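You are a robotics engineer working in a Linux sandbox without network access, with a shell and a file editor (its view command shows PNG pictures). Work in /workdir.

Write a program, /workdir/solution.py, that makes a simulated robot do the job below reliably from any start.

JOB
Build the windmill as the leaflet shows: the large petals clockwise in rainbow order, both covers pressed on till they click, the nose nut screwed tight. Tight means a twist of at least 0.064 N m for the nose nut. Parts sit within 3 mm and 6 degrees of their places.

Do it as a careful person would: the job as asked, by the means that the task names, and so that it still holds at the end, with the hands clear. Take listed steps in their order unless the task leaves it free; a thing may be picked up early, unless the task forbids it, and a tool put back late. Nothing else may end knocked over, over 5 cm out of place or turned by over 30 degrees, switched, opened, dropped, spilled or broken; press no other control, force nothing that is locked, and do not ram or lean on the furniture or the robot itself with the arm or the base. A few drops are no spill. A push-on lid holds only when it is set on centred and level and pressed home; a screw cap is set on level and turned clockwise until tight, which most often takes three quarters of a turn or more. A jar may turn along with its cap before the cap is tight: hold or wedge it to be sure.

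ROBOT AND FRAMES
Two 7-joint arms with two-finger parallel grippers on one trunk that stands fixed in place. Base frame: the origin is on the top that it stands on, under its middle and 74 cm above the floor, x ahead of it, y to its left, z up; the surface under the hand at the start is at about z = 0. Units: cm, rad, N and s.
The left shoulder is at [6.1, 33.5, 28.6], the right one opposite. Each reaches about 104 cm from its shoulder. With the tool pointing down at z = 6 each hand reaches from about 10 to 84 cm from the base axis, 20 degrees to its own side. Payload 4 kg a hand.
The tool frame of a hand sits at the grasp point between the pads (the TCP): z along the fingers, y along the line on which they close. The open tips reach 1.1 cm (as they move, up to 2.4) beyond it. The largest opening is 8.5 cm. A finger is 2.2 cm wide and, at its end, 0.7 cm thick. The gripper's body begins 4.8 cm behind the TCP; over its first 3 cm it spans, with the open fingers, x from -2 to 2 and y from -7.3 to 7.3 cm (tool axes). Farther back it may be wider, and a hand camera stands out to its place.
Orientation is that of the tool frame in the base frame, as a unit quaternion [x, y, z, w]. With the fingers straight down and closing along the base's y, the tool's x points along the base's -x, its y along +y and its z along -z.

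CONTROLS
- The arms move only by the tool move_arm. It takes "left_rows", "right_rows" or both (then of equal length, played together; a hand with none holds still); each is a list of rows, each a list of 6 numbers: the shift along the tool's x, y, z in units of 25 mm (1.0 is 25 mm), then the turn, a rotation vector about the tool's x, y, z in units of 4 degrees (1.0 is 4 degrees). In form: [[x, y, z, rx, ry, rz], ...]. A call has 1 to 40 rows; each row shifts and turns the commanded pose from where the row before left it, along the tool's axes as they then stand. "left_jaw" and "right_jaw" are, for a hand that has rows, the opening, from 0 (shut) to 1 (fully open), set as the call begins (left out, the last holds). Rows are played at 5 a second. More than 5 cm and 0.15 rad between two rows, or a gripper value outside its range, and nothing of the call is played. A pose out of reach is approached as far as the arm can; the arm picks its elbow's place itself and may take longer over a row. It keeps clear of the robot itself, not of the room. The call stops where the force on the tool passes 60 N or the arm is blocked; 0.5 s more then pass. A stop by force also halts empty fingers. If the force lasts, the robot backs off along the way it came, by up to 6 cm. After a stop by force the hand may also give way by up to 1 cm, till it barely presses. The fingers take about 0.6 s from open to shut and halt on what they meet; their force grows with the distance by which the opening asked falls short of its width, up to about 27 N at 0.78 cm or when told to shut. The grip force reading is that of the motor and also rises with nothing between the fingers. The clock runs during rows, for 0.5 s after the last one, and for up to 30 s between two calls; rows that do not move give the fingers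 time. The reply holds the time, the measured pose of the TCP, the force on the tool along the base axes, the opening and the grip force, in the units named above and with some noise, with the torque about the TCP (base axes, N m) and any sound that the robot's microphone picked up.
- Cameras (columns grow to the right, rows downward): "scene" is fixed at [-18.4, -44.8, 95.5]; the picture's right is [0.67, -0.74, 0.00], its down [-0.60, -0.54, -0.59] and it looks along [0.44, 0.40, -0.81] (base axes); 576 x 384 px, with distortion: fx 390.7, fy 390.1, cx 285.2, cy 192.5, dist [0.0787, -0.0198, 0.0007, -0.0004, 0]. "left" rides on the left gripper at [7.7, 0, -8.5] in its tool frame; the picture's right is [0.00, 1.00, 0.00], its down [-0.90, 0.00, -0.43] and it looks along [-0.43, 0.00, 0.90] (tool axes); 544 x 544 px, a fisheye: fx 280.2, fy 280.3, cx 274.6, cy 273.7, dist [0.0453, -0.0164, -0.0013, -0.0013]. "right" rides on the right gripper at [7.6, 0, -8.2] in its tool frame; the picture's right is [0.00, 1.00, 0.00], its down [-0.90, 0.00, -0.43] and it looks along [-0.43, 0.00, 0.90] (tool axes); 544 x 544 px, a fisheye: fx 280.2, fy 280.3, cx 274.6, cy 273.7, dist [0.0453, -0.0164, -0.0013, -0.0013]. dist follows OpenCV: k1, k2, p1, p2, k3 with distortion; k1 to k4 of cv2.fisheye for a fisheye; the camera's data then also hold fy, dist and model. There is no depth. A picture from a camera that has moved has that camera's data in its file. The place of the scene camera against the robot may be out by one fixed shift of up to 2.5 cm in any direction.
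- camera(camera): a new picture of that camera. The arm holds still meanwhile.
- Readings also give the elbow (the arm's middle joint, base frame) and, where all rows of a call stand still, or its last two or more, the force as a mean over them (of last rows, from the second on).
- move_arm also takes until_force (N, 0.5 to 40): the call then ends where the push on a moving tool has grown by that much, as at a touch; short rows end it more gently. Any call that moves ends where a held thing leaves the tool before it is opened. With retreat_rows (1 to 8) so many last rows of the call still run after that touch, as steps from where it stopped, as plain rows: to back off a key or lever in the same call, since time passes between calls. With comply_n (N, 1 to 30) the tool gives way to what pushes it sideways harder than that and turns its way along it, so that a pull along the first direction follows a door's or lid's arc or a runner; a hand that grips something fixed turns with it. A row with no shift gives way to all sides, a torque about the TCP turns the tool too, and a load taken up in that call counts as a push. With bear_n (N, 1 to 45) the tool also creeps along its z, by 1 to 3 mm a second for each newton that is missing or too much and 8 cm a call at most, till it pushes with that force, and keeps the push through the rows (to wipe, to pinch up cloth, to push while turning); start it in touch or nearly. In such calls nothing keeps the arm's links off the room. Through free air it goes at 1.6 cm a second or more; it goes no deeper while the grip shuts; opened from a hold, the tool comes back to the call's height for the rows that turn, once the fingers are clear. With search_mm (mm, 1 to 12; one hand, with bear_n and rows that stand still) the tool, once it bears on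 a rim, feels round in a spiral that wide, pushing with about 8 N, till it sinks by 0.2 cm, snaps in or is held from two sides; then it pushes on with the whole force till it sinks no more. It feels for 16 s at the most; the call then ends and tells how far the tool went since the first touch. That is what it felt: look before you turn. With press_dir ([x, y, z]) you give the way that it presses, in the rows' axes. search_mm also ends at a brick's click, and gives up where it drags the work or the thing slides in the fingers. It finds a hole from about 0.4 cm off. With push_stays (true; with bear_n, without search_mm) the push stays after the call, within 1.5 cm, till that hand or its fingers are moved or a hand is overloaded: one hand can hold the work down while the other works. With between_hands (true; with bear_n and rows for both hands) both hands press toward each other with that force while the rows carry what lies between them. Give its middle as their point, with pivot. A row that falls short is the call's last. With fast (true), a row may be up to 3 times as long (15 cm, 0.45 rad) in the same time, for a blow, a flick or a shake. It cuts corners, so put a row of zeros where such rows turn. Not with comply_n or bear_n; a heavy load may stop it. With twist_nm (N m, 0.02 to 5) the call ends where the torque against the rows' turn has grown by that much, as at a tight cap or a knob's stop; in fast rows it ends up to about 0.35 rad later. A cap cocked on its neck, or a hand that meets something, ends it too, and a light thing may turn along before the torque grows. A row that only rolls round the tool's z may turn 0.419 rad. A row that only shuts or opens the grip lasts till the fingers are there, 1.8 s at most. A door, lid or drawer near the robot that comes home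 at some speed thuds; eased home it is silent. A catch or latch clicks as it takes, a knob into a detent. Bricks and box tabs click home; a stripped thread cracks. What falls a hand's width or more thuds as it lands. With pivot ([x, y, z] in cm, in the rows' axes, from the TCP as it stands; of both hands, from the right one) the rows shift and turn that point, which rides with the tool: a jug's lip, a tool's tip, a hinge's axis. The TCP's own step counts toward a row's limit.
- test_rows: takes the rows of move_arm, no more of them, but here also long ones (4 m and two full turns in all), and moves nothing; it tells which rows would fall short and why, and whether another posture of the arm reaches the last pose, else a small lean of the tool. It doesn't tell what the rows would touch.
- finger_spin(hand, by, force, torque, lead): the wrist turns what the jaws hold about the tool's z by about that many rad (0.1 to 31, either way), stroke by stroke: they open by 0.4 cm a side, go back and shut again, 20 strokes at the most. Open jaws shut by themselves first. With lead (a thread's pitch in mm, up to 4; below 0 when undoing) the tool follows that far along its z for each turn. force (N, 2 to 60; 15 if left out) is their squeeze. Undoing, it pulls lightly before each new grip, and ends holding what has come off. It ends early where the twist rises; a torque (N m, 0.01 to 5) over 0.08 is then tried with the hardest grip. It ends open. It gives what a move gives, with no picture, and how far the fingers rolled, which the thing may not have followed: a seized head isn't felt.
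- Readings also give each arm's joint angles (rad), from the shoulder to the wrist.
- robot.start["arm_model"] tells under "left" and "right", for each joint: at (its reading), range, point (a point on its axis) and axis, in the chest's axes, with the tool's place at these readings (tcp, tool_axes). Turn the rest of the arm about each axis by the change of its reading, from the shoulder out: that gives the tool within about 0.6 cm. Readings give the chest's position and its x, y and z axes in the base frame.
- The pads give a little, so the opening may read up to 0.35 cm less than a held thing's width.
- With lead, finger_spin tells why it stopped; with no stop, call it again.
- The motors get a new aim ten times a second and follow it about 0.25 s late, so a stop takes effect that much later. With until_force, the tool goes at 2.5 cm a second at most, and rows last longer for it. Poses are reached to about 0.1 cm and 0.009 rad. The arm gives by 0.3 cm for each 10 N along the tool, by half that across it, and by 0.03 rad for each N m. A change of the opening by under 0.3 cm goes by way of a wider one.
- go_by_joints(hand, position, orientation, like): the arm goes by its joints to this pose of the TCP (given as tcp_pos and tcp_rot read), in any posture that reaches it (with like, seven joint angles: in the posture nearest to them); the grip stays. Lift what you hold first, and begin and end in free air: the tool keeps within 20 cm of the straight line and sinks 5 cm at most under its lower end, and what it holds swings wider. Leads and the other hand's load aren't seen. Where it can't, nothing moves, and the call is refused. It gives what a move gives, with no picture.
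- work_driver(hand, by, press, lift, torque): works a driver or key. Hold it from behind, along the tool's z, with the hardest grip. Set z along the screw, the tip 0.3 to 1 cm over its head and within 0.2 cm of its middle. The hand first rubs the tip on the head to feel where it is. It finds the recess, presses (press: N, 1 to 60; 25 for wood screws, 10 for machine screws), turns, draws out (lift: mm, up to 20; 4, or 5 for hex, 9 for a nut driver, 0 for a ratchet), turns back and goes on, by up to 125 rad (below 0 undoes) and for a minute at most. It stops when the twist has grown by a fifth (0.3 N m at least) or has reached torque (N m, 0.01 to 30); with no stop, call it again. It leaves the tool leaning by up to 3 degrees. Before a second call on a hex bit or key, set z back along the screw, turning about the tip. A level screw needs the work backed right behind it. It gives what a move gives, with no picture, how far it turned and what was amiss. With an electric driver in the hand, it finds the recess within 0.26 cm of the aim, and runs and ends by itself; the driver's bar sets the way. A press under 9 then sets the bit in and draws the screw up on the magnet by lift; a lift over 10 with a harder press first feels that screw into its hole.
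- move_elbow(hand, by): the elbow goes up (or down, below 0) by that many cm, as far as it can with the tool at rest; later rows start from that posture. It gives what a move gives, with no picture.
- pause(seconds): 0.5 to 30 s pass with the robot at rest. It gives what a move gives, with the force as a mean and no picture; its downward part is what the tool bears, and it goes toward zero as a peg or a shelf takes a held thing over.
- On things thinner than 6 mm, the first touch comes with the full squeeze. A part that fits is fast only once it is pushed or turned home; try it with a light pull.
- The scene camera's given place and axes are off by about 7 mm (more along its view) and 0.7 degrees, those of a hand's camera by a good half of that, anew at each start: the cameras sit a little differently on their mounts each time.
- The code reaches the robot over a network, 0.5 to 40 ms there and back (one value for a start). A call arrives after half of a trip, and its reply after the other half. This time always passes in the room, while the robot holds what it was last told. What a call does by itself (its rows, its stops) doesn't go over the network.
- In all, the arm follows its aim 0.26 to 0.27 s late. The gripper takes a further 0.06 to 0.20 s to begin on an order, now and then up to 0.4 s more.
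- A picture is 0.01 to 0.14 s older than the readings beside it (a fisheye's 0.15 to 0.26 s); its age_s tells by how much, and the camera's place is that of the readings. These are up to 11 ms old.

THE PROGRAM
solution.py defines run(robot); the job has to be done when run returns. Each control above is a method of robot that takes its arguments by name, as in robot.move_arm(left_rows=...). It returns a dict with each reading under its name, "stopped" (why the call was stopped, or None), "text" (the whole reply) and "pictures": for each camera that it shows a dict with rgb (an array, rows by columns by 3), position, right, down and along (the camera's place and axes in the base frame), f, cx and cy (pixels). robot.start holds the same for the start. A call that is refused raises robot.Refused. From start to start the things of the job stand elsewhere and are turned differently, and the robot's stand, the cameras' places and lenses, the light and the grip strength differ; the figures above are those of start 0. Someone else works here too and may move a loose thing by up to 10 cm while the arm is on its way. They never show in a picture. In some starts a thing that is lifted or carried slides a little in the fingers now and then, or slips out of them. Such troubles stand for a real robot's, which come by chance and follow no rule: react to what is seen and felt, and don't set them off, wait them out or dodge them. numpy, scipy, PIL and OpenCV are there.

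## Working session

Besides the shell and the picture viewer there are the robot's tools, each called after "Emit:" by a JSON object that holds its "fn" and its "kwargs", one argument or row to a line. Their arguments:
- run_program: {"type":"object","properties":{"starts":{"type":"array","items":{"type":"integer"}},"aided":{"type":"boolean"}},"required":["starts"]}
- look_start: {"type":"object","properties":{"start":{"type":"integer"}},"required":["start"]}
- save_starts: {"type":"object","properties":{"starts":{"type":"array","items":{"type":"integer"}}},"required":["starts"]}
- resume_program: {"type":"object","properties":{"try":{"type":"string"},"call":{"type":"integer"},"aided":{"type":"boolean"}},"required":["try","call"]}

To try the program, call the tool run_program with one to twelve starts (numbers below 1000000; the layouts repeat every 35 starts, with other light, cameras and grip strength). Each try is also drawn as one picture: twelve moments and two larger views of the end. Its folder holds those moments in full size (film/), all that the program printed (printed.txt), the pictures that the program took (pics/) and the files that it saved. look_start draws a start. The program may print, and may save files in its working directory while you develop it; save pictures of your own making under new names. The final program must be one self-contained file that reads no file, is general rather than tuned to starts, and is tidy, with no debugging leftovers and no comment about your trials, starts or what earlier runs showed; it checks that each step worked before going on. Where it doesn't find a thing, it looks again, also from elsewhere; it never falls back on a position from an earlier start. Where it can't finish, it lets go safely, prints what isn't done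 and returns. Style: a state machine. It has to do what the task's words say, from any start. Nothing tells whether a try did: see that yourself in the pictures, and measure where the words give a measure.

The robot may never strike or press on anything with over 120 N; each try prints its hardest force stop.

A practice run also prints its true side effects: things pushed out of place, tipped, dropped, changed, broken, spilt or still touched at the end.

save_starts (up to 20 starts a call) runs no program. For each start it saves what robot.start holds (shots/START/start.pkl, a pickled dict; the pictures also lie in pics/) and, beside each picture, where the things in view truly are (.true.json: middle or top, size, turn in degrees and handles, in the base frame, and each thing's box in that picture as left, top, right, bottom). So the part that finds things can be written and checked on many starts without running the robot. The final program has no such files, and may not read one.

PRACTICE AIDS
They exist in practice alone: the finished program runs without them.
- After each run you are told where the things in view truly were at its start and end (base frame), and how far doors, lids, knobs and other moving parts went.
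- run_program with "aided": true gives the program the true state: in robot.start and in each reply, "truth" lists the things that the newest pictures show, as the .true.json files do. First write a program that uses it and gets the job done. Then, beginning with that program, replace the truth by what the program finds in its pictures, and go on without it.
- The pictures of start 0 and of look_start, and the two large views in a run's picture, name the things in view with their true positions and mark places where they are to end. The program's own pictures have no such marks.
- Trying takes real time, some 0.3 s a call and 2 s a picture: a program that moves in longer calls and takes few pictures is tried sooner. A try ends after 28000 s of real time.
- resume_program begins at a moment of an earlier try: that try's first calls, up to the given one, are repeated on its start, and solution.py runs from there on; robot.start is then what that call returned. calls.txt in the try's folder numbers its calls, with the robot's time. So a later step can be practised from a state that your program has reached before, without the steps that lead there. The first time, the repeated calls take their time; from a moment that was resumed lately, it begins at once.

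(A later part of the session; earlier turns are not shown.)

```bash
cd /workdir && sed -n 305,380p src/k_job.py; cat src/i_arm.py
```

```text
    def take(self, arm, place, held):
        """Moves in on the part and shuts the fingers, which centre and square it between them."""
        target = place @ inverse(held)
        arm.glide(target @ shift(z=-1.8), until_force=8)
        arm.settle(target, until_force=6)
        if gap(arm.tool, target)[0] > 0.25:
            raise Trouble("the fingers met something on their way in")
        error = untwist(inverse(arm.tool) @ target) * [1, 0, 1, 0, 1, 0]
        if arm.grip.width == BLADE_GRIP:
            self.pinch = arm, self.part, held
        arm.set_opening(0)
        note("shut", arm.opening, "of", arm.grip.width)  #D
        if not max(arm.grip.width - 0.45, EMPTY) < arm.opening < arm.grip.width + 0.3:
            arm.set_opening(max(arm.grip.opening, arm.opening + RELEASE))
            raise Trouble("the fingers did not close on it as they should")
        arm.load = self.part.at(twist(error) @ held)

    def release(self, arm, by=RELEASE, back=RETREAT):
        width, arm.load = max(arm.grip.width, arm.opening if arm.load else 0), None
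        arm.set_opening(width + by)
        arm.back_off(back)
        if arm.grip.width == BLADE_GRIP:
            self.pinch = None

    def decide(self):
        """With the part in hand: on to its seat, to the other hand, or back onto the table."""
        arm = self.arm
        if not self.check_hold(arm, self.look(arm)) or self.clearing or self.setbacks > 1:
            return State.LAY_DOWN
        limit = np.inf if self.passes else PASSING_COST + 3
        self.reach = plan_insert(arm.alone, self.part, self.bench, limit, in_hand=True)
        if self.reach.way:
            return State.INSERT
        return State.HAND_OVER if self.passes < 2 else State.LAY_DOWN

    def hand_over(self):
        giver, taker, part = self.arm, self.arm.other, self.part
        offers = []
        for cost, grip, relative in partners(giver)[:10]:
            loaded = taker.alone.supposing(load=part.at(inverse(grip.pose)), grip=grip, opening=grip.width)
            offers.append((cost + plan_insert(loaded, part, self.bench, PASSING_COST).cost, grip, relative))
        for _, taker.grip, relative in sorted(offers, key=lambda offer: offer[0])[:4]:
            meeting = plan_pass(giver, relative, taker.grip)
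            if meeting:
                break
        else:
            return State.LAY_DOWN
        (posture, reach), held = meeting, inverse(relative) @ giver.load.pose
        self.passes += 1
        giver.go(posture)
        taker.set_opening(taker.grip.opening)
        taker.go(reach.q)
        taker.glide(*reach.way[-2:0:-1], giver.carried.pose @ inverse(held) @ shift(z=-4), until_force=10)
        expected = giver.load.pose
        if not self.find_hold(giver, [giver.look(), taker.look()]):
            raise Trouble("it is not seen between the hands")
        room = hand_gap(giver.load.pose @ inverse(held), taker.grip.opening, gripper_bulk(giver.opening).cloud)
        if room < 0.1 or gap(expected, giver.load.pose)[1] > 0.3:
            raise Trouble("it has slid too far for the other hand")
        self.take(taker, giver.carried.pose, held)
        self.arm = taker
        if giver.grip.width == SNAGGED:
            self.pull_off(giver, taker)
        self.release(giver, PLAY, 11)
        self.pinch = None
        giver.park()
        return State.DECIDE

    def pull_off(self, giver, taker):
        """Frees a snagged blade. A slanting pull levers it off the finger more easily than a straight one."""
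        across, _, ahead = apply(inverse(giver.pads), taker.pads[:3, 3])
        giver.load = None
        if giver.back_off(11, math.atan2(across, ahead) - math.copysign(0.8, across), step=0.5) or length(giver.force) > 6:
            self.release(taker, PLAY)
            raise Trouble("it is still snagged on a finger")


class Trouble(Exception):
    """A step did not go as planned."""


class Refusal(Trouble):
    """The robot turned a call down."""


ABOVE_PARTS = 5.5
EMPTY, SNAGGED = 0.07, 0.0
STILL = [0.0] * 6
PARKED = np.array([0, -0.3, 0, 1.0, 0, 1.2, np.pi / 2])
UPWARD = np.array([0, 2, 0, 0.6, 0, 0, 0])
SWIVELS, WRIST_FLIPS = (a.ravel() for a in np.meshgrid(np.radians(np.arange(-75, 76, 12.5)), [1, -1]))


class Arm:
    """One arm with its gripper and camera. load is the thing that it holds, placed in the tool frame."""

    def __init__(self, robot, side, room):
        self.robot, self.side, self.room = robot, side, room
        self.chain, self.camera = Chain(side), Camera(robot.start, side)
        self.other = self.load = self.grip = None
        self.heard, self.came_by, self.random = "", [], np.random.default_rng(2)
        self.read(robot.start)

    def read(self, reply):
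        self.tool, self.q = tool_pose(reply, self.side), np.array(reply[self.side + "_joint angles"])
        self.opening = reply[self.side + "_gripper_width"]
        self.force = np.array(reply[self.side + "_contact_force"])

    def call(self, control, **arguments):
        try:
            reply = getattr(self.robot, control)(**arguments)
        except self.robot.Refused as refusal:
            raise Refusal(refusal) from None
        self.read(reply)
        self.other.read(reply)
        self.heard += reply.get("heard") or ""
        if self.has_dropped or self.other.has_dropped:
            raise Trouble("it has slipped out of the fingers")
        return reply

    @property
    def has_dropped(self):
        """Whether the fingers that should hold the load have shut on nothing, or on the axle."""
        if self.load is None or self.grip.width == SNAGGED:
            return False
        at_axle = to_post(self.tool[:3, 3], self.room.axle, AXLE_TOP) < 2.5
        return self.opening < (max(self.grip.width - 0.9, EMPTY) if at_axle else EMPTY)

    @property
    def carried(self):
        return self.load.at(self.tool @ self.load.pose)

    @property
    def pads(self):
        return self.tool @ shift(z=1.6)

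    @property
    def gripper(self):
        return Thing("gripper", gripper_in_view(self.opening), None, self.tool)

    def supposing(self, **changes):
        """A stand-in for planning, with some of the arm's state changed."""
        stand_in = copy.copy(self)
        vars(stand_in).update(changes)
        return stand_in

    @property
    def alone(self):
        """A stand-in that plans as if the other arm were parked."""
        return self.supposing(other=self.other.supposing(q=PARKED, load=None))

    def look(self):
        readings = self.call("pause", seconds=0.5)
        return View({**readings, "pictures": self.robot.camera(camera=self.side)["pictures"]}, self.camera)

    # Room to move

    def hand_balls(self):
        tip, half = finger_reach(min(self.opening, FULL_OPENING)), self.opening / 2 + 0.6
        balls = [HAND_BALLS, [[0, side * half, tip - back, 1.7] for side in (-1, 1) for back in (1.1, 3)]]
        if self.load:
            points = self.load.cloud
            cells = np.unique(np.floor(points / 2.5), axis=0, return_inverse=True)[1].ravel()
            for cell in (points[cells == k] for k in range(cells.max() + 1)):
                balls.append([[*cell.mean(0), length(cell - cell.mean(0)).max()]])
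        return np.concatenate(balls)

    def clearance(self, q, hand=None):
        """The least distance to anything, for each posture.

        Without hand balls the gripper is at work, and is only kept from the robot's shoulders and its own arm."""
        centres, radii = self.chain.balls(q, HAND_BALLS if hand is None else hand)
        on_hand, on_gripper = len(ARM_RADII), len(ARM_RADII) + 3
        theirs, their_radii = self.other.chain.balls(self.other.q, self.other.hand_balls())
        apart = (cdist(centres.reshape(-1, 3), theirs) - their_radii - 1.5).min(1).reshape(centres.shape[:-1])
        floor = centres[..., 2] - (3.0 if hand is None else ABOVE_PARTS)
        near = np.min([self.room.to_furniture(centres), self.room.to_windmill(centres), floor, apart], 0)
        if hand is None:
            near[..., on_gripper:] = np.inf
        elif self.load:
            near[..., -1] = np.minimum(near[..., -1], self.room.to_table_edge(centres[..., -1, :]) + radii[-1])
        near = np.minimum(near, to_post(centres, self.other.chain.shoulder, 30) - 6.5)
        near[..., 5:] = np.minimum(near[..., 5:], to_post(centres[..., 5:, :], self.chain.shoulder, 30) - 6.5)
        own = length(centres[..., on_hand:, None, :] - centres[..., None, :4, :]).min(-1) - 6
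        near[..., on_hand:] = np.minimum(near[..., on_hand:], own)
        return (near - radii).min(-1)

    def postures(self, tools, hand=None, spare=0.0):
        """For each pose, all postures that were tried, and the strain of each (infinite where it is no good)."""
        q = self.chain.backward(np.asarray(tools)[:, None], SWIVELS, WRIST_FLIPS)
        margin = joint_margin(q)
        good = margin > 0.07
        clear = np.concatenate([self.clearance(some, hand) for some in np.array_split(q[good], len(q) // 40 + 1)])
        clear -= spare
        strain = np.full(margin.shape, np.inf)
        strain[good] = np.where(clear > 0, 0.3 * np.maximum(3 - clear, 0), np.inf)
        strain += 0.6 * np.abs(SWIVELS) + 5 * np.maximum(0.35 - margin, 0) + 3 * np.maximum(0.4 - np.abs(q[..., 5]), 0)
        return q, strain + 0.5 * (WRIST_FLIPS < 0)

    def effort(self, q):
        return 0.35 * np.abs(q - self.q).max(-1) + 0.1 * np.abs(q - self.q).sum(-1)

    def route(self, goal):
        """Postures between which the joints can run straight from here to the goal, or None."""
        hand, ends = self.hand_balls(), np.array([self.q, goal])
        at_ends = self.clearance(ends, hand)

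        def free(a, b):
            line = np.linspace(a, b, int(np.abs(b - a).max() / 0.05) + 3, axis=-2)
            from_ends = np.abs(line[..., None, :] - ends).max(-1)
            needed = np.minimum((at_ends - 0.3 + 6 * from_ends).min(-1), 1.5 - 0.1 * attempt)
            return (self.clearance(line, hand) > needed).all(-1)

        def shortened(way):
            if len(way) == 1:
                return []
            k = next(k for k in range(len(way) - 1, 0, -1) if k == 1 or free(way[0], way[k]))
            return [way[k]] + shortened(way[k:])

        random, trees = self.random, ([[self.q]], [[goal]])
        for attempt in range(15):
            tips = [np.array([branch[-1] for branch in tree]) for tree in trees]
            detours = [np.array([np.abs(np.diff(b, axis=0)).max(1).sum() for b in tree]) for tree in trees]
            lengths = max(1.5, attempt - 2) * cdist(*tips, "chebyshev") + detours[0][:, None] + detours[1]
            for i, j in zip(*np.unravel_index(np.argsort(lengths, axis=None)[:40], lengths.shape)):
                if free(tips[0][i], tips[1][j]):
                    return shortened(trees[0][i] + trees[1][j][::-1])
            vias = self.q + (goal - self.q) * np.clip(random.uniform(-0.3, 1.3, (50, 1)), 0, 1)
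            vias += 0.1 * min(attempt + 1, 8) * (random.normal(size=vias.shape) - np.outer(random.random(50), UPWARD))
            vias = vias[(joint_margin(vias) > 0.07) & (self.clearance(vias, hand) > 1.5)]
            vias = np.array([*vias, *self.came_by])
            for tree, tip, detour in zip(trees, tips, detours) if len(vias) else ():
                near = (cdist(vias, tip, "chebyshev") + 0.5 * detour).argmin(1)
                tree += [tree[k] + [via] for via, k, good in zip(vias, near, free(tip[near], vias)) if good]
        return None

    # Moves

    def travel(self, route):
        self.came_by = [self.q, *route[:-1]]
        for q in route:
            self._swing(self.q, q)

    def go(self, goal):
        route = self.route(goal)
        if not route:
            raise Trouble(f"the {self.side} arm has no free way")
        self.travel(route)

    def _swing(self, start, goal):
        """Goes by the joints, in stretches that keep the tool near its straight way and that the robot accepts."""
        tools = self.chain.forward(np.linspace(start, goal, 15))[0]
        way, span = tools[:, :3, 3], np.abs(goal - start).max()
        stray = length(way - np.linspace(way[0], way[-1], 15)).max()
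        direct = stray < 13 and way[:, 2].min() > min(way[0, 2], way[-1, 2]) - 3 and span < 2.8
        if direct and self._jump(goal):
            return
        if span > 0.3:
            self._swing(start, (start + goal) / 2)
            self._swing((start + goal) / 2, goal)
        elif self.glide(*tools[7::7])["stopped"]:
            raise Trouble(f"the {self.side} arm was stopped on its way")

    def _jump(self, goal):
        target = self.chain.forward(goal)[0]
        for _ in range(3):
            try:
                reply = self.call("go_by_joints", hand=self.side, position=target[:3, 3].tolist(), like=goal.tolist(),
                                  orientation=Rotation.from_matrix(target[:3, :3]).as_quat().tolist())
            except Refusal:
                note("refused", self.side, self.q, goal)  #D
                return False
            if reply["stopped"] and "left the tool" not in reply["stopped"]:
                raise Trouble(f"the {self.side} arm was stopped: {reply['stopped']}")
            if gap(self.tool, target)[0] < 1.0:
                return True
        raise Trouble(f"the {self.side} arm did not arrive")

    def go_to_one_of(self, tools, costs):
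        """Goes to the pose that is best by its cost and by the arm's ease; tells whether there was one."""
        q, strain = self.postures(tools, self.hand_balls(), spare=1.2)
        total = strain + self.effort(q) + np.asarray(costs)[:, None]
        for k in np.argsort(total, axis=None)[:8]:
            route = np.isfinite(total.flat[k]) and self.route(q.reshape(-1, 7)[k])
            if route:
                self.travel(route)
                return True
        return False

    @property
    def parked(self):
        return np.r_[PARKED[:6], np.clip(self.q[6], -2.5, 2.5)]

    def park(self):
        if np.abs(self.q - self.parked).max() > 0.25:
            self.go(self.parked)

    def glide(self, *goals, step=1.5, opening=None, **limits):
        """Moves the tool straight through the goals, from where it is measured to be."""
        poses = [self.tool]
        for goal in goals:
            poses += between(poses[-1], goal, step, 0.06 * step)
        rows = [(untwist(inverse(a) @ b) / np.repeat([2.5, rad(4)], 3)).tolist() for a, b in zip(poses, poses[1:])]
        for k in range(0, len(rows), 40):
            reply = self.play(rows[k:k + 40], opening, **limits)
            if reply["stopped"]:
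                break
        return reply

    def settle(self, goal, **limits):
        """Glides to a pose slowly, and makes up for what it fell short."""
        for _ in range(4):
            reply = self.glide(goal, step=0.4, **limits)
            distance, angle = gap(self.tool, goal)
            if reply["stopped"] or distance < 0.06 and angle < 0.012:
                break

    def lower(self, by, force, step=0.15):
        """Goes straight down; tells whether it met something."""
        return bool(self.glide(moved(self.tool, -by * Z), step=step, until_force=force)["stopped"])

    def ease(self):
        """Goes up till the hand no longer presses."""
        for _ in range(10):
            if self.force[2] < 3.5:
                break
            row = np.r_[self.tool[2, :3] * min(self.force[2] / 25, 0.6) / 2.5, 0, 0, 0]
            self.play([row.tolist()] + [STILL] * 2)

    def rub(self):
        """Makes two small circles while pressing lightly."""
        ring = [moved(self.tool, point) for point in circle(0.15, -0.35, 8)]
        self.glide(*ring, *ring[::-1], moved(self.tool, -0.35 * Z))
        self.ease()

    def _straight(self, direction, most):
        """The postures, 1 cm apart, through which the arm has room to take the tool in a direction."""
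        trail, floor = [self.q], min(self.clearance(self.q), 0) - 0.5
        for far in range(1, most + 1):
            q = self.chain.follow(trail[-1], moved(self.tool, far * direction))[-1]
            if joint_margin(q) < 0.03 or self.clearance(q) < floor:
                break
            trail.append(q)
        return np.array(trail)

    def back_off(self, by, slant=0.0, step=1.5):
        """Draws the tool back as far as there is room; tells whether something stopped it."""
        direction = backward(self.tool @ turn(Y * slant), 1)
        far = len(self._straight(direction, by)) - 1
        return bool(far and self.glide(moved(self.tool, far * direction), step=step)["stopped"])

    def rise(self, least=0):
        """Goes straight up until the hand is in free air, or as near to that as it can get."""
        clear = self.clearance(self._straight(Z, 20), self.hand_balls())
        height = max(np.argmax(clear >= min(0.5, clear.max() - 0.2)), min(least, len(clear) - 1))
        goal = moved(self.tool, height * Z)
        if height and self.glide(moved(self.tool, min(height, 2) * Z), until_force=15)["stopped"]:
            raise Trouble(f"the {self.side} hand is held back")
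        if height > 2:
            self.glide(goal)

    def play(self, rows, opening=None, **limits):
        jaw = {} if opening is None else {self.side + "_jaw": float(np.clip(opening / FULL_OPENING, 0, 1))}
        return self.call("move_arm", **{self.side + "_rows": rows}, **jaw, **limits)

    def set_opening(self, opening):
        return self.play([STILL] * 3, opening)


def backward(tool, distance):
    return -distance * tool[:3, 2]


def looking(arm, spot, distance, yaw, lean):
    """The tool pose from which the camera has a spot a little above the middle of its picture."""
    axes = turn(Z * yaw) @ turn(-Y * lean) @ DOWN
    sight = np.array([-math.sin(rad(14)), 0, math.cos(rad(14))])
    return moved(axes, spot - apply(axes, arm.camera.mount[:3, 3] + distance * sight))


def look_at(arm, spot, distance, side=None, lean=0.0):
    """Takes a picture of a spot from as near the wished side and distance as the arm can get.

    The side is an angle; at zero the camera looks back toward the arm's shoulder."""
    back = math.atan2(*(arm.chain.shoulder - spot)[1::-1]) + (side or 0)
    choices = list(itertools.product(np.radians(np.arange(-180, 180, 15)), (-0.25, 0, 0.25), (1, 1.25, 1.6)))
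    tools = [looking(arm, spot, distance * far, back + yaw, lean + more) for yaw, more, far in choices]
    costs = [(0 if side is None else 2 * abs(yaw)) + 2.5 * abs(more) + 3 * (far - 1) for yaw, more, far in choices]
    return arm.look() if arm.go_to_one_of(tools, costs) else None
```

```bash
cd /workdir && cat src/e_fit.py src/f_find.py
```

```text
# ----------------------------------------------------------------------------------------------
# Fitting shapes to pictures
# ----------------------------------------------------------------------------------------------

@dataclass(eq=False)
class Thing:
    name: str
    shape: Shape
    colour: int | None
    pose: np.ndarray | None = None

    @property
    def middle(self):
        return apply(self.pose, self.shape.middle)

    @property
    def cloud(self):
        return apply(self.pose, self.shape.cloud)

    def at(self, place):
        return Thing(self.name, self.shape, self.colour, place)

    def distances(self, points):
        return self.shape.distances(apply(inverse(self.pose), points))


# How far a fit may stray from its first guess: three shifts and three turns.
FREE = np.array([1, 1, 1, 0.3, 0.3, 0.3])
STANDING = np.array([1, 1, 1e-4, 1e-5, 1e-5, 0.3])
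SPINNING = np.array([0.02, 0.02, 0.03, 0.002, 0.002, 0.3])
HELD = np.array([0.2, 0.03, 0.008, 0.01, 0.1, 0.01])
SLIPPED = np.array([0.6, 0.06, 0.6, 0.05, 0.3, 0.05])


def visible_edges(thing, view, others):
    """Which edge points of a thing the view shows, and which of those lie on an outline."""
    shape, eye = thing.shape, apply(inverse(thing.pose), view.eye)
    facing = [(unit(eye - shape.points) * n).sum(1) for n in shape.normals]
    outline = facing[0] * facing[1] < 0
    edge_on = shape.sharp & (np.abs(facing).sum(0) < 0.2)
    chosen = np.flatnonzero(outline & ~edge_on | shape.sharp & (np.minimum(*facing) > 0.2))
    points = apply(thing.pose, shape.points[chosen])
    shown = ~lookup(view.blind, view.pixels(points))
    for other in [thing, *others]:
        back = inverse(other.pose)
        shown[shown] = ~other.shape.hits(apply(back, view.eye), apply(back, points[shown]), 0.1)
    return chosen[shown], outline[chosen[shown]]


def find_edges(thing, view, others, reach):
    """Searches across each visible edge. Gives the points, their image normals, offsets and weights."""
    chosen, outline = visible_edges(thing, view, others)
    points = apply(thing.pose, thing.shape.points[chosen])
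    if not len(points):
        return points, np.zeros((0, 2)), np.zeros(0), np.zeros(0)
    axes, pixels = thing.pose[:3, :3].T, view.pixels(points)
    along = unit(view.pixels(points + 0.01 * thing.shape.tangents[chosen] @ axes) - pixels)
    across = along[:, ::-1] * [-1, 1]
    outward = view.pixels(points + 0.01 * thing.shape.outward[chosen] @ axes) - pixels
    across *= np.where((across * outward).sum(1) < 0, -1, 1)[:, None]
    steps = np.arange(-reach - 1, reach + 1.01, 0.5)
    line = pixels[:, None] + across[:, None] * steps[:, None]
    profile = sum(sample(view.smooth, line + k * along[:, None]) for k in (-1, 0, 1)) / 3
    change, steps = profile[:, 2:] - profile[:, :-2], steps[1:-1]
    if thing.colour not in (None, BLACK, BROWN):
        shade = unit(profile[:, 1:-1])
        shadow = shade * (change * shade).sum(-1, keepdims=True)
        change = np.where(outline[:, None, None], 2 * change - 1.3 * shadow, change)
    strength = length(change)
    peaks = (strength[:, 1:-1] >= strength[:, 2:]) & (strength[:, 1:-1] > strength[:, :-2])
    merit = peaks * strength[:, 1:-1] * np.exp(-0.5 * (steps[1:-1] / (0.7 * reach)) ** 2)
    if thing.colour is not None:
        own = view.showing(thing.colour)
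        merit *= lookup(own, line[:, 2:-2] - 1.5 * across[:, None]) | lookup(own, line[:, 2:-2] - 3 * across[:, None])
    rows, best = np.arange(len(points)), merit.argmax(1) + 1
    before, top, after = (strength[rows, best + k] for k in (-1, 0, 1))
    offsets = steps[best] + np.clip(0.25 * (before - after) / np.minimum(before - 2 * top + after, -1e-6), -0.5, 0.5)
    return points, across, offsets, np.clip((top - 2) / 10, 0, 1) * (merit.max(1) > 0)


def edge_equations(thing, view, others, reach, axes):
    """Rows that tie small moves of the thing along some axes, and of the camera's mount, to the offsets seen."""
    points, across, offsets, weights = find_edges(thing, view, others, reach)
    pixels = view.pixels(points)
    slopes = np.stack([((view.pixels(points + 1e-4 * e) - pixels) * across).sum(1) / 1e-4 for e in np.eye(3)], 1)
    rows = []
    for frame, sign in ((axes, 1), (view.pose, -1)):
        local = slopes @ frame[:3, :3] * sign
        rows += [local, np.cross(apply(inverse(frame), points), local)]
    spacing = min(1.0, 20 / length(view.eye - thing.middle))
    return np.concatenate(rows, 1), offsets, weights * spacing / (1 + (offsets / (reach / 4)) ** 2)


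def refine(thing, views, others=(), slack=FREE, axes=None, reaches=(5, 4, 3, 2, 2, 1.6)):
    """The thing, moved so that its edges lie on those in the views. The slack is along its own axes or the given."""
    axes = thing.pose if axes is None else axes
    held, change = inverse(axes) @ thing.pose, np.eye(4)
    for reach in reaches:
        normal = np.diag(1 / slack ** 2)
        wanted = -normal @ untwist(change)
        for view in views:
            rows, offsets, weights = edge_equations(thing, view, others, reach, axes @ change)
            normal = normal + rows[:, :6].T @ (rows[:, :6] * weights[:, None])
            wanted = wanted + rows[:, :6].T @ (offsets * weights)
        change = change @ twist(np.linalg.solve(normal, wanted))
        thing = thing.at(axes @ change @ held)
    return thing


def slide(thing, views, others=()):
    """The same for a thing that rests on the table."""
    return refine(thing, views, others, STANDING, pose(thing.middle))


def support(thing, views, others=()):
    """The share of the thing's visible edges that the views bear out, and how many were looked at."""
    found = [find_edges(thing, view, others, 2.0)[2:] for view in views]
    offsets, weights = np.hstack([np.zeros((2, 0)), *found])
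    return (np.minimum(2 * weights, 1) * np.exp(-(offsets / 1.1) ** 2)).sum() / max(len(offsets), 1), len(offsets)


def adjust_mounts(things, slacks, views, reach):
    """One step that moves the things and the cameras' mounts together onto the edges in all views."""
    cameras = list(dict.fromkeys(view.camera for view in views))
    normal = np.diag(1 / np.concatenate(slacks + [np.array([0.1] * 3 + [0.01] * 3)] * len(cameras)) ** 2)
    wanted = np.zeros(len(normal))
    for k, thing in enumerate(things):
        near = [t for t in things if t is not thing and length(t.middle - thing.middle) < 14 + t.shape.radius]
        for view in views:
            rows, offsets, weights = edge_equations(thing, view, near, reach, thing.pose)
            at = np.r_[6 * k + np.arange(6), 6 * (len(things) + cameras.index(view.camera)) + np.arange(6)]
            normal[np.ix_(at, at)] += rows.T @ (rows * weights[:, None])
            wanted[at] += rows.T @ (offsets * weights)
    steps = np.linalg.solve(normal, wanted).reshape(-1, 6)
    for thing, step in zip(things, steps):
        thing.pose = thing.pose @ twist(step)
    for camera, step in zip(cameras, steps[len(things):]):
        camera.mount = camera.mount @ twist(step)


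def mount_from_fingers(view):
    """A first correction of the camera's place: the shift that lays the gripper's outline on its picture."""
    shape = gripper_in_view(view.opening)
    gripper = Thing("gripper", shape, None, view.tool)
    light = np.log(view.smooth[..., 0] + 12)
    for span, width in ((1.8, 8), (0.6, 4), (0.2, 2), (0.07, 1.5)):
        to_camera = inverse(view.camera.mount)
        pixels = view.camera.pixels(apply(to_camera, shape.points))
        mask = view.silhouette(shape, gripper.pose).astype(np.float32)
        slope = np.stack(np.gradient(cv2.GaussianBlur(mask, (0, 0), 2))[::-1], -1)
        rim = lookup(grown(mask, 1) & ~grown(mask, -1), pixels) & view.camera.inside(pixels, 25) & (pixels[:, 1] < 490)
        outward = -unit(lookup(slope, pixels[rim]))
        shifts = np.array(list(itertools.product(np.linspace(-span, span, 13), repeat=3)))
        moved_rim = view.camera.pixels(apply(to_camera, shape.points[rim]) - shifts[:, None])
        blurred = cv2.GaussianBlur(light, (0, 0), width / 2)
        contrast = sample(blurred, moved_rim + width * outward) - sample(blurred, moved_rim - width * outward)
        view.camera.mount = view.camera.mount @ pose(shifts[np.clip(contrast, -0.3, 1).mean(1).argmax()])


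class Window:
    """A small, undistorted cut from a map of evidence, looking at one spot."""

    SIZE = 96

    def __init__(self, view, evidence, spot, radius):
        ahead = unit(spot - view.eye)
        right = unit(np.cross(view.pose[:3, 1], ahead))
        self.axes = np.array([right, np.cross(ahead, right), ahead], np.float32)
        self.eye = view.eye.astype(np.float32)
        self.focal = self.SIZE / 2 / min(radius / length(spot - view.eye), 1.5)
        flat = (np.stack(np.meshgrid(*[np.arange(self.SIZE)] * 2), -1) - self.SIZE / 2) / self.focal
        rays = np.concatenate([flat, np.ones_like(flat[..., :1])], -1) @ self.axes
        self.evidence = cv2.GaussianBlur(sample(evidence, view.pixels(view.eye + rays)), (0, 0), 0.9)

    def scores(self, shape, poses):
        """For each pose, the evidence summed over the area that the shape would cover."""
        points, normals = shape.skin
        turns = self.axes @ poses[:, :3, :3].astype(np.float32)
        local = turns @ points.T + ((poses[:, :3, 3].astype(np.float32) - self.eye) @ self.axes.T)[..., None]
        scale = np.float32(self.focal) / np.maximum(local[:, 2], 1)
        seen = cv2.remap(self.evidence, local[:, 0] * scale + self.SIZE / 2, local[:, 1] * scale + self.SIZE / 2,
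                         cv2.INTER_LINEAR, borderValue=-0.5)
        return (seen * np.abs(turns[:, 2] @ normals.T)).sum(1) / 2


def jiggled(shape, poses, distance, angle, random):
    """The poses, shifted and turned at random about the shape's middle."""
    size = random.random((len(poses), 1)) + 0.2
    out = poses.copy()
    turns = Rotation.from_rotvec(random.normal(size=(len(poses), 3)) * angle * size).as_matrix()
    out[:, :3, :3] = turns @ poses[:, :3, :3]
    out[:, :3, 3] += (poses - out)[:, :3, :3] @ shape.middle + random.normal(size=(len(poses), 3)) * distance * size
    return out


def lowest_point(shape, poses):
    return (poses[..., 2, :3] @ shape.corners.T).min(-1) + poses[..., 2, 3]


def climb(shape, poses, score, settle, rounds):
    """Improves the best of many poses side by side, and gives the distinct ones, best first."""
    random = np.random.default_rng(1)
    scores = score(poses)
    for keep, tries, scale in rounds:
        order = np.argsort(-scores)[:keep]
        poses, scores = poses[order], scores[order]
        distance, angle = scale * (0.15 + 0.07 * shape.radius), 0.25 * scale
        rivals = settle(jiggled(shape, np.repeat(poses, tries, 0), distance, angle, random))
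        marks = score(rivals).reshape(-1, tries)
        better = marks.max(1) > scores
        poses[better] = rivals[np.arange(len(poses)) * tries + marks.argmax(1)][better]
        scores = np.maximum(scores, marks.max(1))
    distinct = []
    for candidate in poses[np.argsort(-scores)]:
        corners = apply(candidate, shape.corners)
        if all(cKDTree(apply(d, shape.corners)).query(corners)[0].max() > 0.3 + 0.1 * shape.radius for d in distinct):
            distinct.append(candidate)
    return distinct


# ----------------------------------------------------------------------------------------------
# Finding the things on the table
# ----------------------------------------------------------------------------------------------

CRISP, SURE, LIKELY, DOUBTFUL, GLIMPSED = 0.65, 0.55, 0.42, 0.3, 0.2
LYING = 0.9
SPINS = [turn(Z * rad(a)) for a in range(0, 360, 15)]


def share(views, points, colours):
    """For each row of points, the share of those in sight that show one of the colours."""
    hits = seen = 0
    for view in views:
        pixels = view.pixels(points)
        shown = ~lookup(view.blind, pixels)
        hits = hits + (shown & np.isin(lookup(view.colours, pixels), colours)).sum(-1)
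        seen = seen + shown.sum(-1)
    return hits / np.maximum(seen, points.shape[-2] / 2)


def placed(poses, points):
    return points @ np.swapaxes(poses[:, :3, :3], 1, 2) + poses[:, None, :3, 3]


def around(place, span, turns):
    steps = np.linspace(-span, span, 9)
    return np.array([place @ shift(x, y) @ turn(Z * rad(a)) for x in steps for y in steps for a in turns])


def patches(mask):
    """The middles and sizes of a mask's patches."""
    stats, centres = cv2.connectedComponentsWithStats(mask.astype(np.uint8))[2:]
    return zip(centres[1:], stats[1:, cv2.CC_STAT_AREA])


def find_cradle(views):
    """The cradle is a dark plate under the stick's green block."""
    plate = box(np.arange(4.5, 16.5), (-2.7, -2.1, 2.1, 2.7), [0.58])
    beside = box(np.arange(-2, 17, 2), (-4.3, 4.3), [0])
    block = box((-0.8, 0.6, 1.2, 1.9), (-0.8, 0.8), [AXLE_FOOT])

    def scores(poses):
        return (share(views, placed(poses, plate), BROWN) + share(views, placed(poses, block), GREEN)
                - share(views, placed(poses, beside), BROWN))

    spots = []
    for view in views:
        for pixel, size in patches(grown(grown((view.colours == GREEN) & ~view.blind, -1), 1)):
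            spot, right, down = view.on_level(pixel + np.array([[0, 0], [1, 0], [0, 1]]), AXLE_FOOT)
            if view.rays(pixel)[2] < -0.4 and 2 < size * length(np.cross(right - spot, down - spot)) < 16:
                spots.append(spot)
    if not spots:
        return None
    poses = np.array([shift(*s[:2]) @ turn(Z * rad(a)) @ shift(-0.55) for s in spots for a in range(0, 360, 6)])
    poses = around(poses[scores(poses).argmax()], 1.2, (-3, -1.5, 0, 1.5, 3))
    marks = scores(poses)
    if marks.max() < 1.1:
        return None
    return refine(Thing("cradle", CRADLE, None, poses[marks.argmax()]), views, slack=STANDING)


def find_leaflet(views, cradle):
    """The leaflet stands behind the cradle, to the left: it is where the wood ends."""
    foot = np.r_[box([-9.65], np.arange(-21, 22, 3), [0]), box(np.arange(-8, 0, 1.5), (-21, 21), [0])]
    out = np.where(foot[:, :1] < -9, -X, np.sign(foot[:, 1:2]) * Y)
    place = cradle.pose @ shift(30, 29)
    for span in (8, 2.4, 0.8):
        poses = around(place, span, np.linspace(-span, span, 5) * 1.5)
        outside, inside = (share(views, placed(poses, foot + k * span * out), (WOOD, BROWN)) for k in (0.3, -0.3))
        place = poses[(outside - inside).argmax()]
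    return refine(Thing("leaflet", LEAFLET, None, place), views, slack=STANDING)


def find_racks(views, cradle):
    """The three low racks stand beside the cradle."""
    racks = []
    for shape, place in ((LARGE_RACK, shift(-0.5, 19)), (LARGE_RACK, shift(-0.5, -19)),
                         (SMALL_RACK, shift(14.5, -17) @ turn(Z * np.pi / 2))):
        poses = around(cradle.pose @ place, 1.6, (-2, 0, 2))
        marks = share(views, placed(poses, shape.skin[0]), BROWN)
        racks.append(refine(Thing("rack", shape, BROWN, poses[marks.argmax()]), views, slack=STANDING))
    return racks


class Table:
    """What the views show together at one level above the table, cell by cell."""

    CELL = 0.4

    def __init__(self, views, low, high, level, screens):
        self.low, self.level, self.screens = np.asarray(low)[:2], level, screens
        counts = ((np.asarray(high)[:2] - self.low) / self.CELL).astype(int)
        cells = self.spot(np.stack(np.meshgrid(*map(np.arange, counts)), -1))
        self.votes = np.zeros(cells.shape[:2] + (len(COLOURS),))
        for view in views:
            pixels, sight = view.pixels(cells), view.eye - cells
            weight = ~lookup(view.blind | view.covered(screens), pixels) * unit(sight)[..., 2] ** 2 / length(sight)
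            self.votes += weight[..., None] * np.eye(len(COLOURS))[lookup(view.colours, pixels)]
        self.votes /= self.votes.sum(-1, keepdims=True) + 0.002

    def spot(self, cell):
        return np.concatenate([self.low + cell * self.CELL, np.full_like(cell[..., :1], self.level, float)], -1)

    def spots(self, thing, known):
        """Where a patch of about the right size has the thing's colour and belongs to nothing known."""
        taken = np.zeros(self.votes.shape[:2], bool)
        for other in known:
            if other.colour in (*AKIN.get(thing.colour, ()), thing.colour, None):
                cells = np.round((other.cloud[:, :2] - self.low) / self.CELL).astype(int)
                cells = cells[((cells >= 0) & (cells < taken.shape[::-1])).all(1)]
                taken[cells[:, 1], cells[:, 0]] = True
        votes = self.votes[..., thing.colour] + (thing.colour == WHITE) * self.votes[..., BLACK]
        area = length(thing.shape.skin[1]).sum() / 4
        return [self.spot(middle) for middle, size in patches((votes > 0.4) & ~grown(taken, 1))
                if 0.12 < size * self.CELL ** 2 / area < 4]


def clearest(views, spot, known, count):
    """The views that show a spot best, from different sides."""
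    around_it = spot + circle(2.0, 0, 8)
    marks = np.array([(~lookup(v.blind | v.covered(known), v.pixels(around_it))).mean() ** 2
                      * max(unit(v.eye - spot)[2], 0) ** 0.5 / length(v.eye - spot) for v in views])
    sights, chosen = np.array([unit(v.eye - spot) for v in views]), []
    while len(chosen) < count and marks.max() > 0.002:
        chosen.append(views[marks.argmax()])
        marks *= np.clip(length(sights - sights[marks.argmax()]) / 0.35, 0, 1)
    return chosen


def neighbours(spot, things, reach):
    return [t for t in things if length(t.middle - spot) < t.shape.radius + reach]


def fill(thing, views, others):
    """The share of the thing's outline that shows its colour, and how many pixels were looked at."""
    own = whole = 0
    for view in views:
        shown = view.silhouette(thing.shape, thing.pose, -1) & ~view.blind
        matching = view.showing(thing.colour)
        own += (shown & matching).sum()
        whole += (shown & (matching | ~view.covered(others))).sum()
    return own / max(whole, 1), whole


def likeness(thing, views, others, plenty=25):
    """From 0 to 1, how well the views bear the thing out, by its colour and by plenty of points on its edges."""
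    edges, count = support(thing, views, others)
    return edges * (0.75 if thing.colour is None else fill(thing, views, others)[0]) * min(count / plenty, 1)


def plain(thing):
    return Thing(thing.name, thing.shape, None, thing.pose)


def as_held(load):
    """A white load is judged by its edges alone: lit from below, white takes on the wood's colour."""
    return plain(load) if load.colour == WHITE else load


def is_outlined(thing, views, others):
    """Whether the views show the thing's edges, whatever its colour."""
    return support(plain(thing), views, others)[0] > 0.45


def overlaps(thing, others):
    skin = apply(thing.pose, thing.shape.skin[0])
    return any((other.distances(skin) < 0.1).mean() > 0.3 for other in others)


def is_shadow(thing, views):
    """Shadows and dark wood pass for black, but for their tint."""
    return thing.colour == BLACK and share(views, (thing.cloud + thing.middle) / 2, BLACK) < 0.25


def silhouette_score(thing, spot, views, screens):
    """A function that tells for many poses near a spot how well they cover what has the thing's colour."""
    windows = []
    for view in views:
        evidence = np.where(view.showing(thing.colour), 1.0, np.where(view.colours == WOOD, -1.0, -0.6))
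        evidence[view.blind | view.covered(screens)] = -0.05
        windows.append(Window(view, evidence.astype(np.float32), spot, 1.5 * thing.shape.radius + 2))
    return lambda poses: sum(window.scores(thing.shape, poses) for window in windows)


def search(thing, spot, views, known, resting):
    """The poses near a spot that explain the views best, as (likeness, pose)."""
    shape, random, raised = thing.shape, np.random.default_rng(3), spot[2] > LYING
    covering = silhouette_score(thing, spot, views, [k for k in known if k.colour == thing.colour])

    def score(poses):
        return covering(poses) * (1 if raised else 1 - 0.02 * lowest_point(shape, poses))

    def settle(poses, ceiling=2.6):
        if resting:
            return np.array([shift(*p[:2, 3]) for p in poses])
        lowest = lowest_point(shape, poses)
        poses[:, 2, 3] += np.clip(lowest, 0, AXLE_TOP if raised else ceiling) - lowest
        return poses

    turns = np.array([(turn(Z * rad(a)) @ rest)[:3, :3] for rest in shape.rests for a in range(0, 360, 12)])
    any_turns = Rotation.random(1200, random).as_matrix()
    turns = turns[:1].repeat(200, 0) if resting else np.r_[turns.repeat(6, 0), any_turns]
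    poses = np.array([pose(spot - r @ shape.middle, r) for r in turns])
    poses[:, :3, 3] += random.normal(size=(len(poses), 3)) * (0.2 + 0.1 * shape.radius)
    rounds = [(120, 10, 1), (60, 15, 1), (40, 20, 0.6), (25, 25, 0.4), (20, 25, 0.2)]
    poses = climb(shape, settle(poses, 0), score, settle, rounds[3:] if resting else rounds)
    near = neighbours(spot, known, shape.radius + 8)
    if fill(thing.at(poses[0]), views, near)[0] < 0.6:
        return []
    variants = [poses[0] @ turn(Z * a) for a in shape.phases] + [poses[0] @ flip for flip in shape.lookalikes]
    if not resting:
        variants += poses[1:3]
    elif shape in DRUMS:
        on_side = shift(z=shape.corners[:, 0].max()) @ turn(X * np.pi / 2) @ pose(-shape.middle)
        variants += [poses[0] @ spin @ on_side for spin in SPINS]
    fits = [(slide if resting else refine)(thing.at(p), views, near) for p in variants]
    return [(likeness(fit, views, near, 75), fit.pose) for fit in fits
            if not overlaps(fit, near) and not is_shadow(fit, views)]


def find(thing, table, views, known):
    """How the thing most likely lies at a level, as (likeness, pose). On the table, round things are tried at rest."""
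    best, raised = (0.0, None), table.level > LYING
    for resting in (False,) if thing.shape.blades or raised else (True, False):
        handicap = 0.08 * raised + 0.1 * (best[0] > LIKELY)
        for spot in table.spots(thing, known) if best[0] < SURE else ():
            chosen = clearest(views, spot, table.screens, 3)
            for mark, place in search(thing, spot, chosen, known, resting) if len(chosen) > 1 else ():
                best = max(best, (mark - handicap, place), key=lambda pair: pair[0])
    return best


def find_in_hand(load, pads, views, others):
    """A held thing that has slid or swung between the pads."""
    steps, swings = np.linspace(-1.2, 1.2, 9), np.linspace(-0.9, 0.9, 13)
    poses = np.array([shift(x, 0, z) @ turn(Y * a) for x in steps for z in steps for a in swings])
    poses = pads @ poses @ inverse(pads) @ load.pose
    screens = [t for t in others if t.colour in (None, load.colour)]
    best = poses[np.argsort(-silhouette_score(load, load.middle, views, screens)(poses))[:4]]
    fits = [refine(as_held(load).at(p), views, others, SLIPPED, pads) for p in (load.pose, *best)]
    return max(fits, key=lambda fit: likeness(fit, views, others))
```

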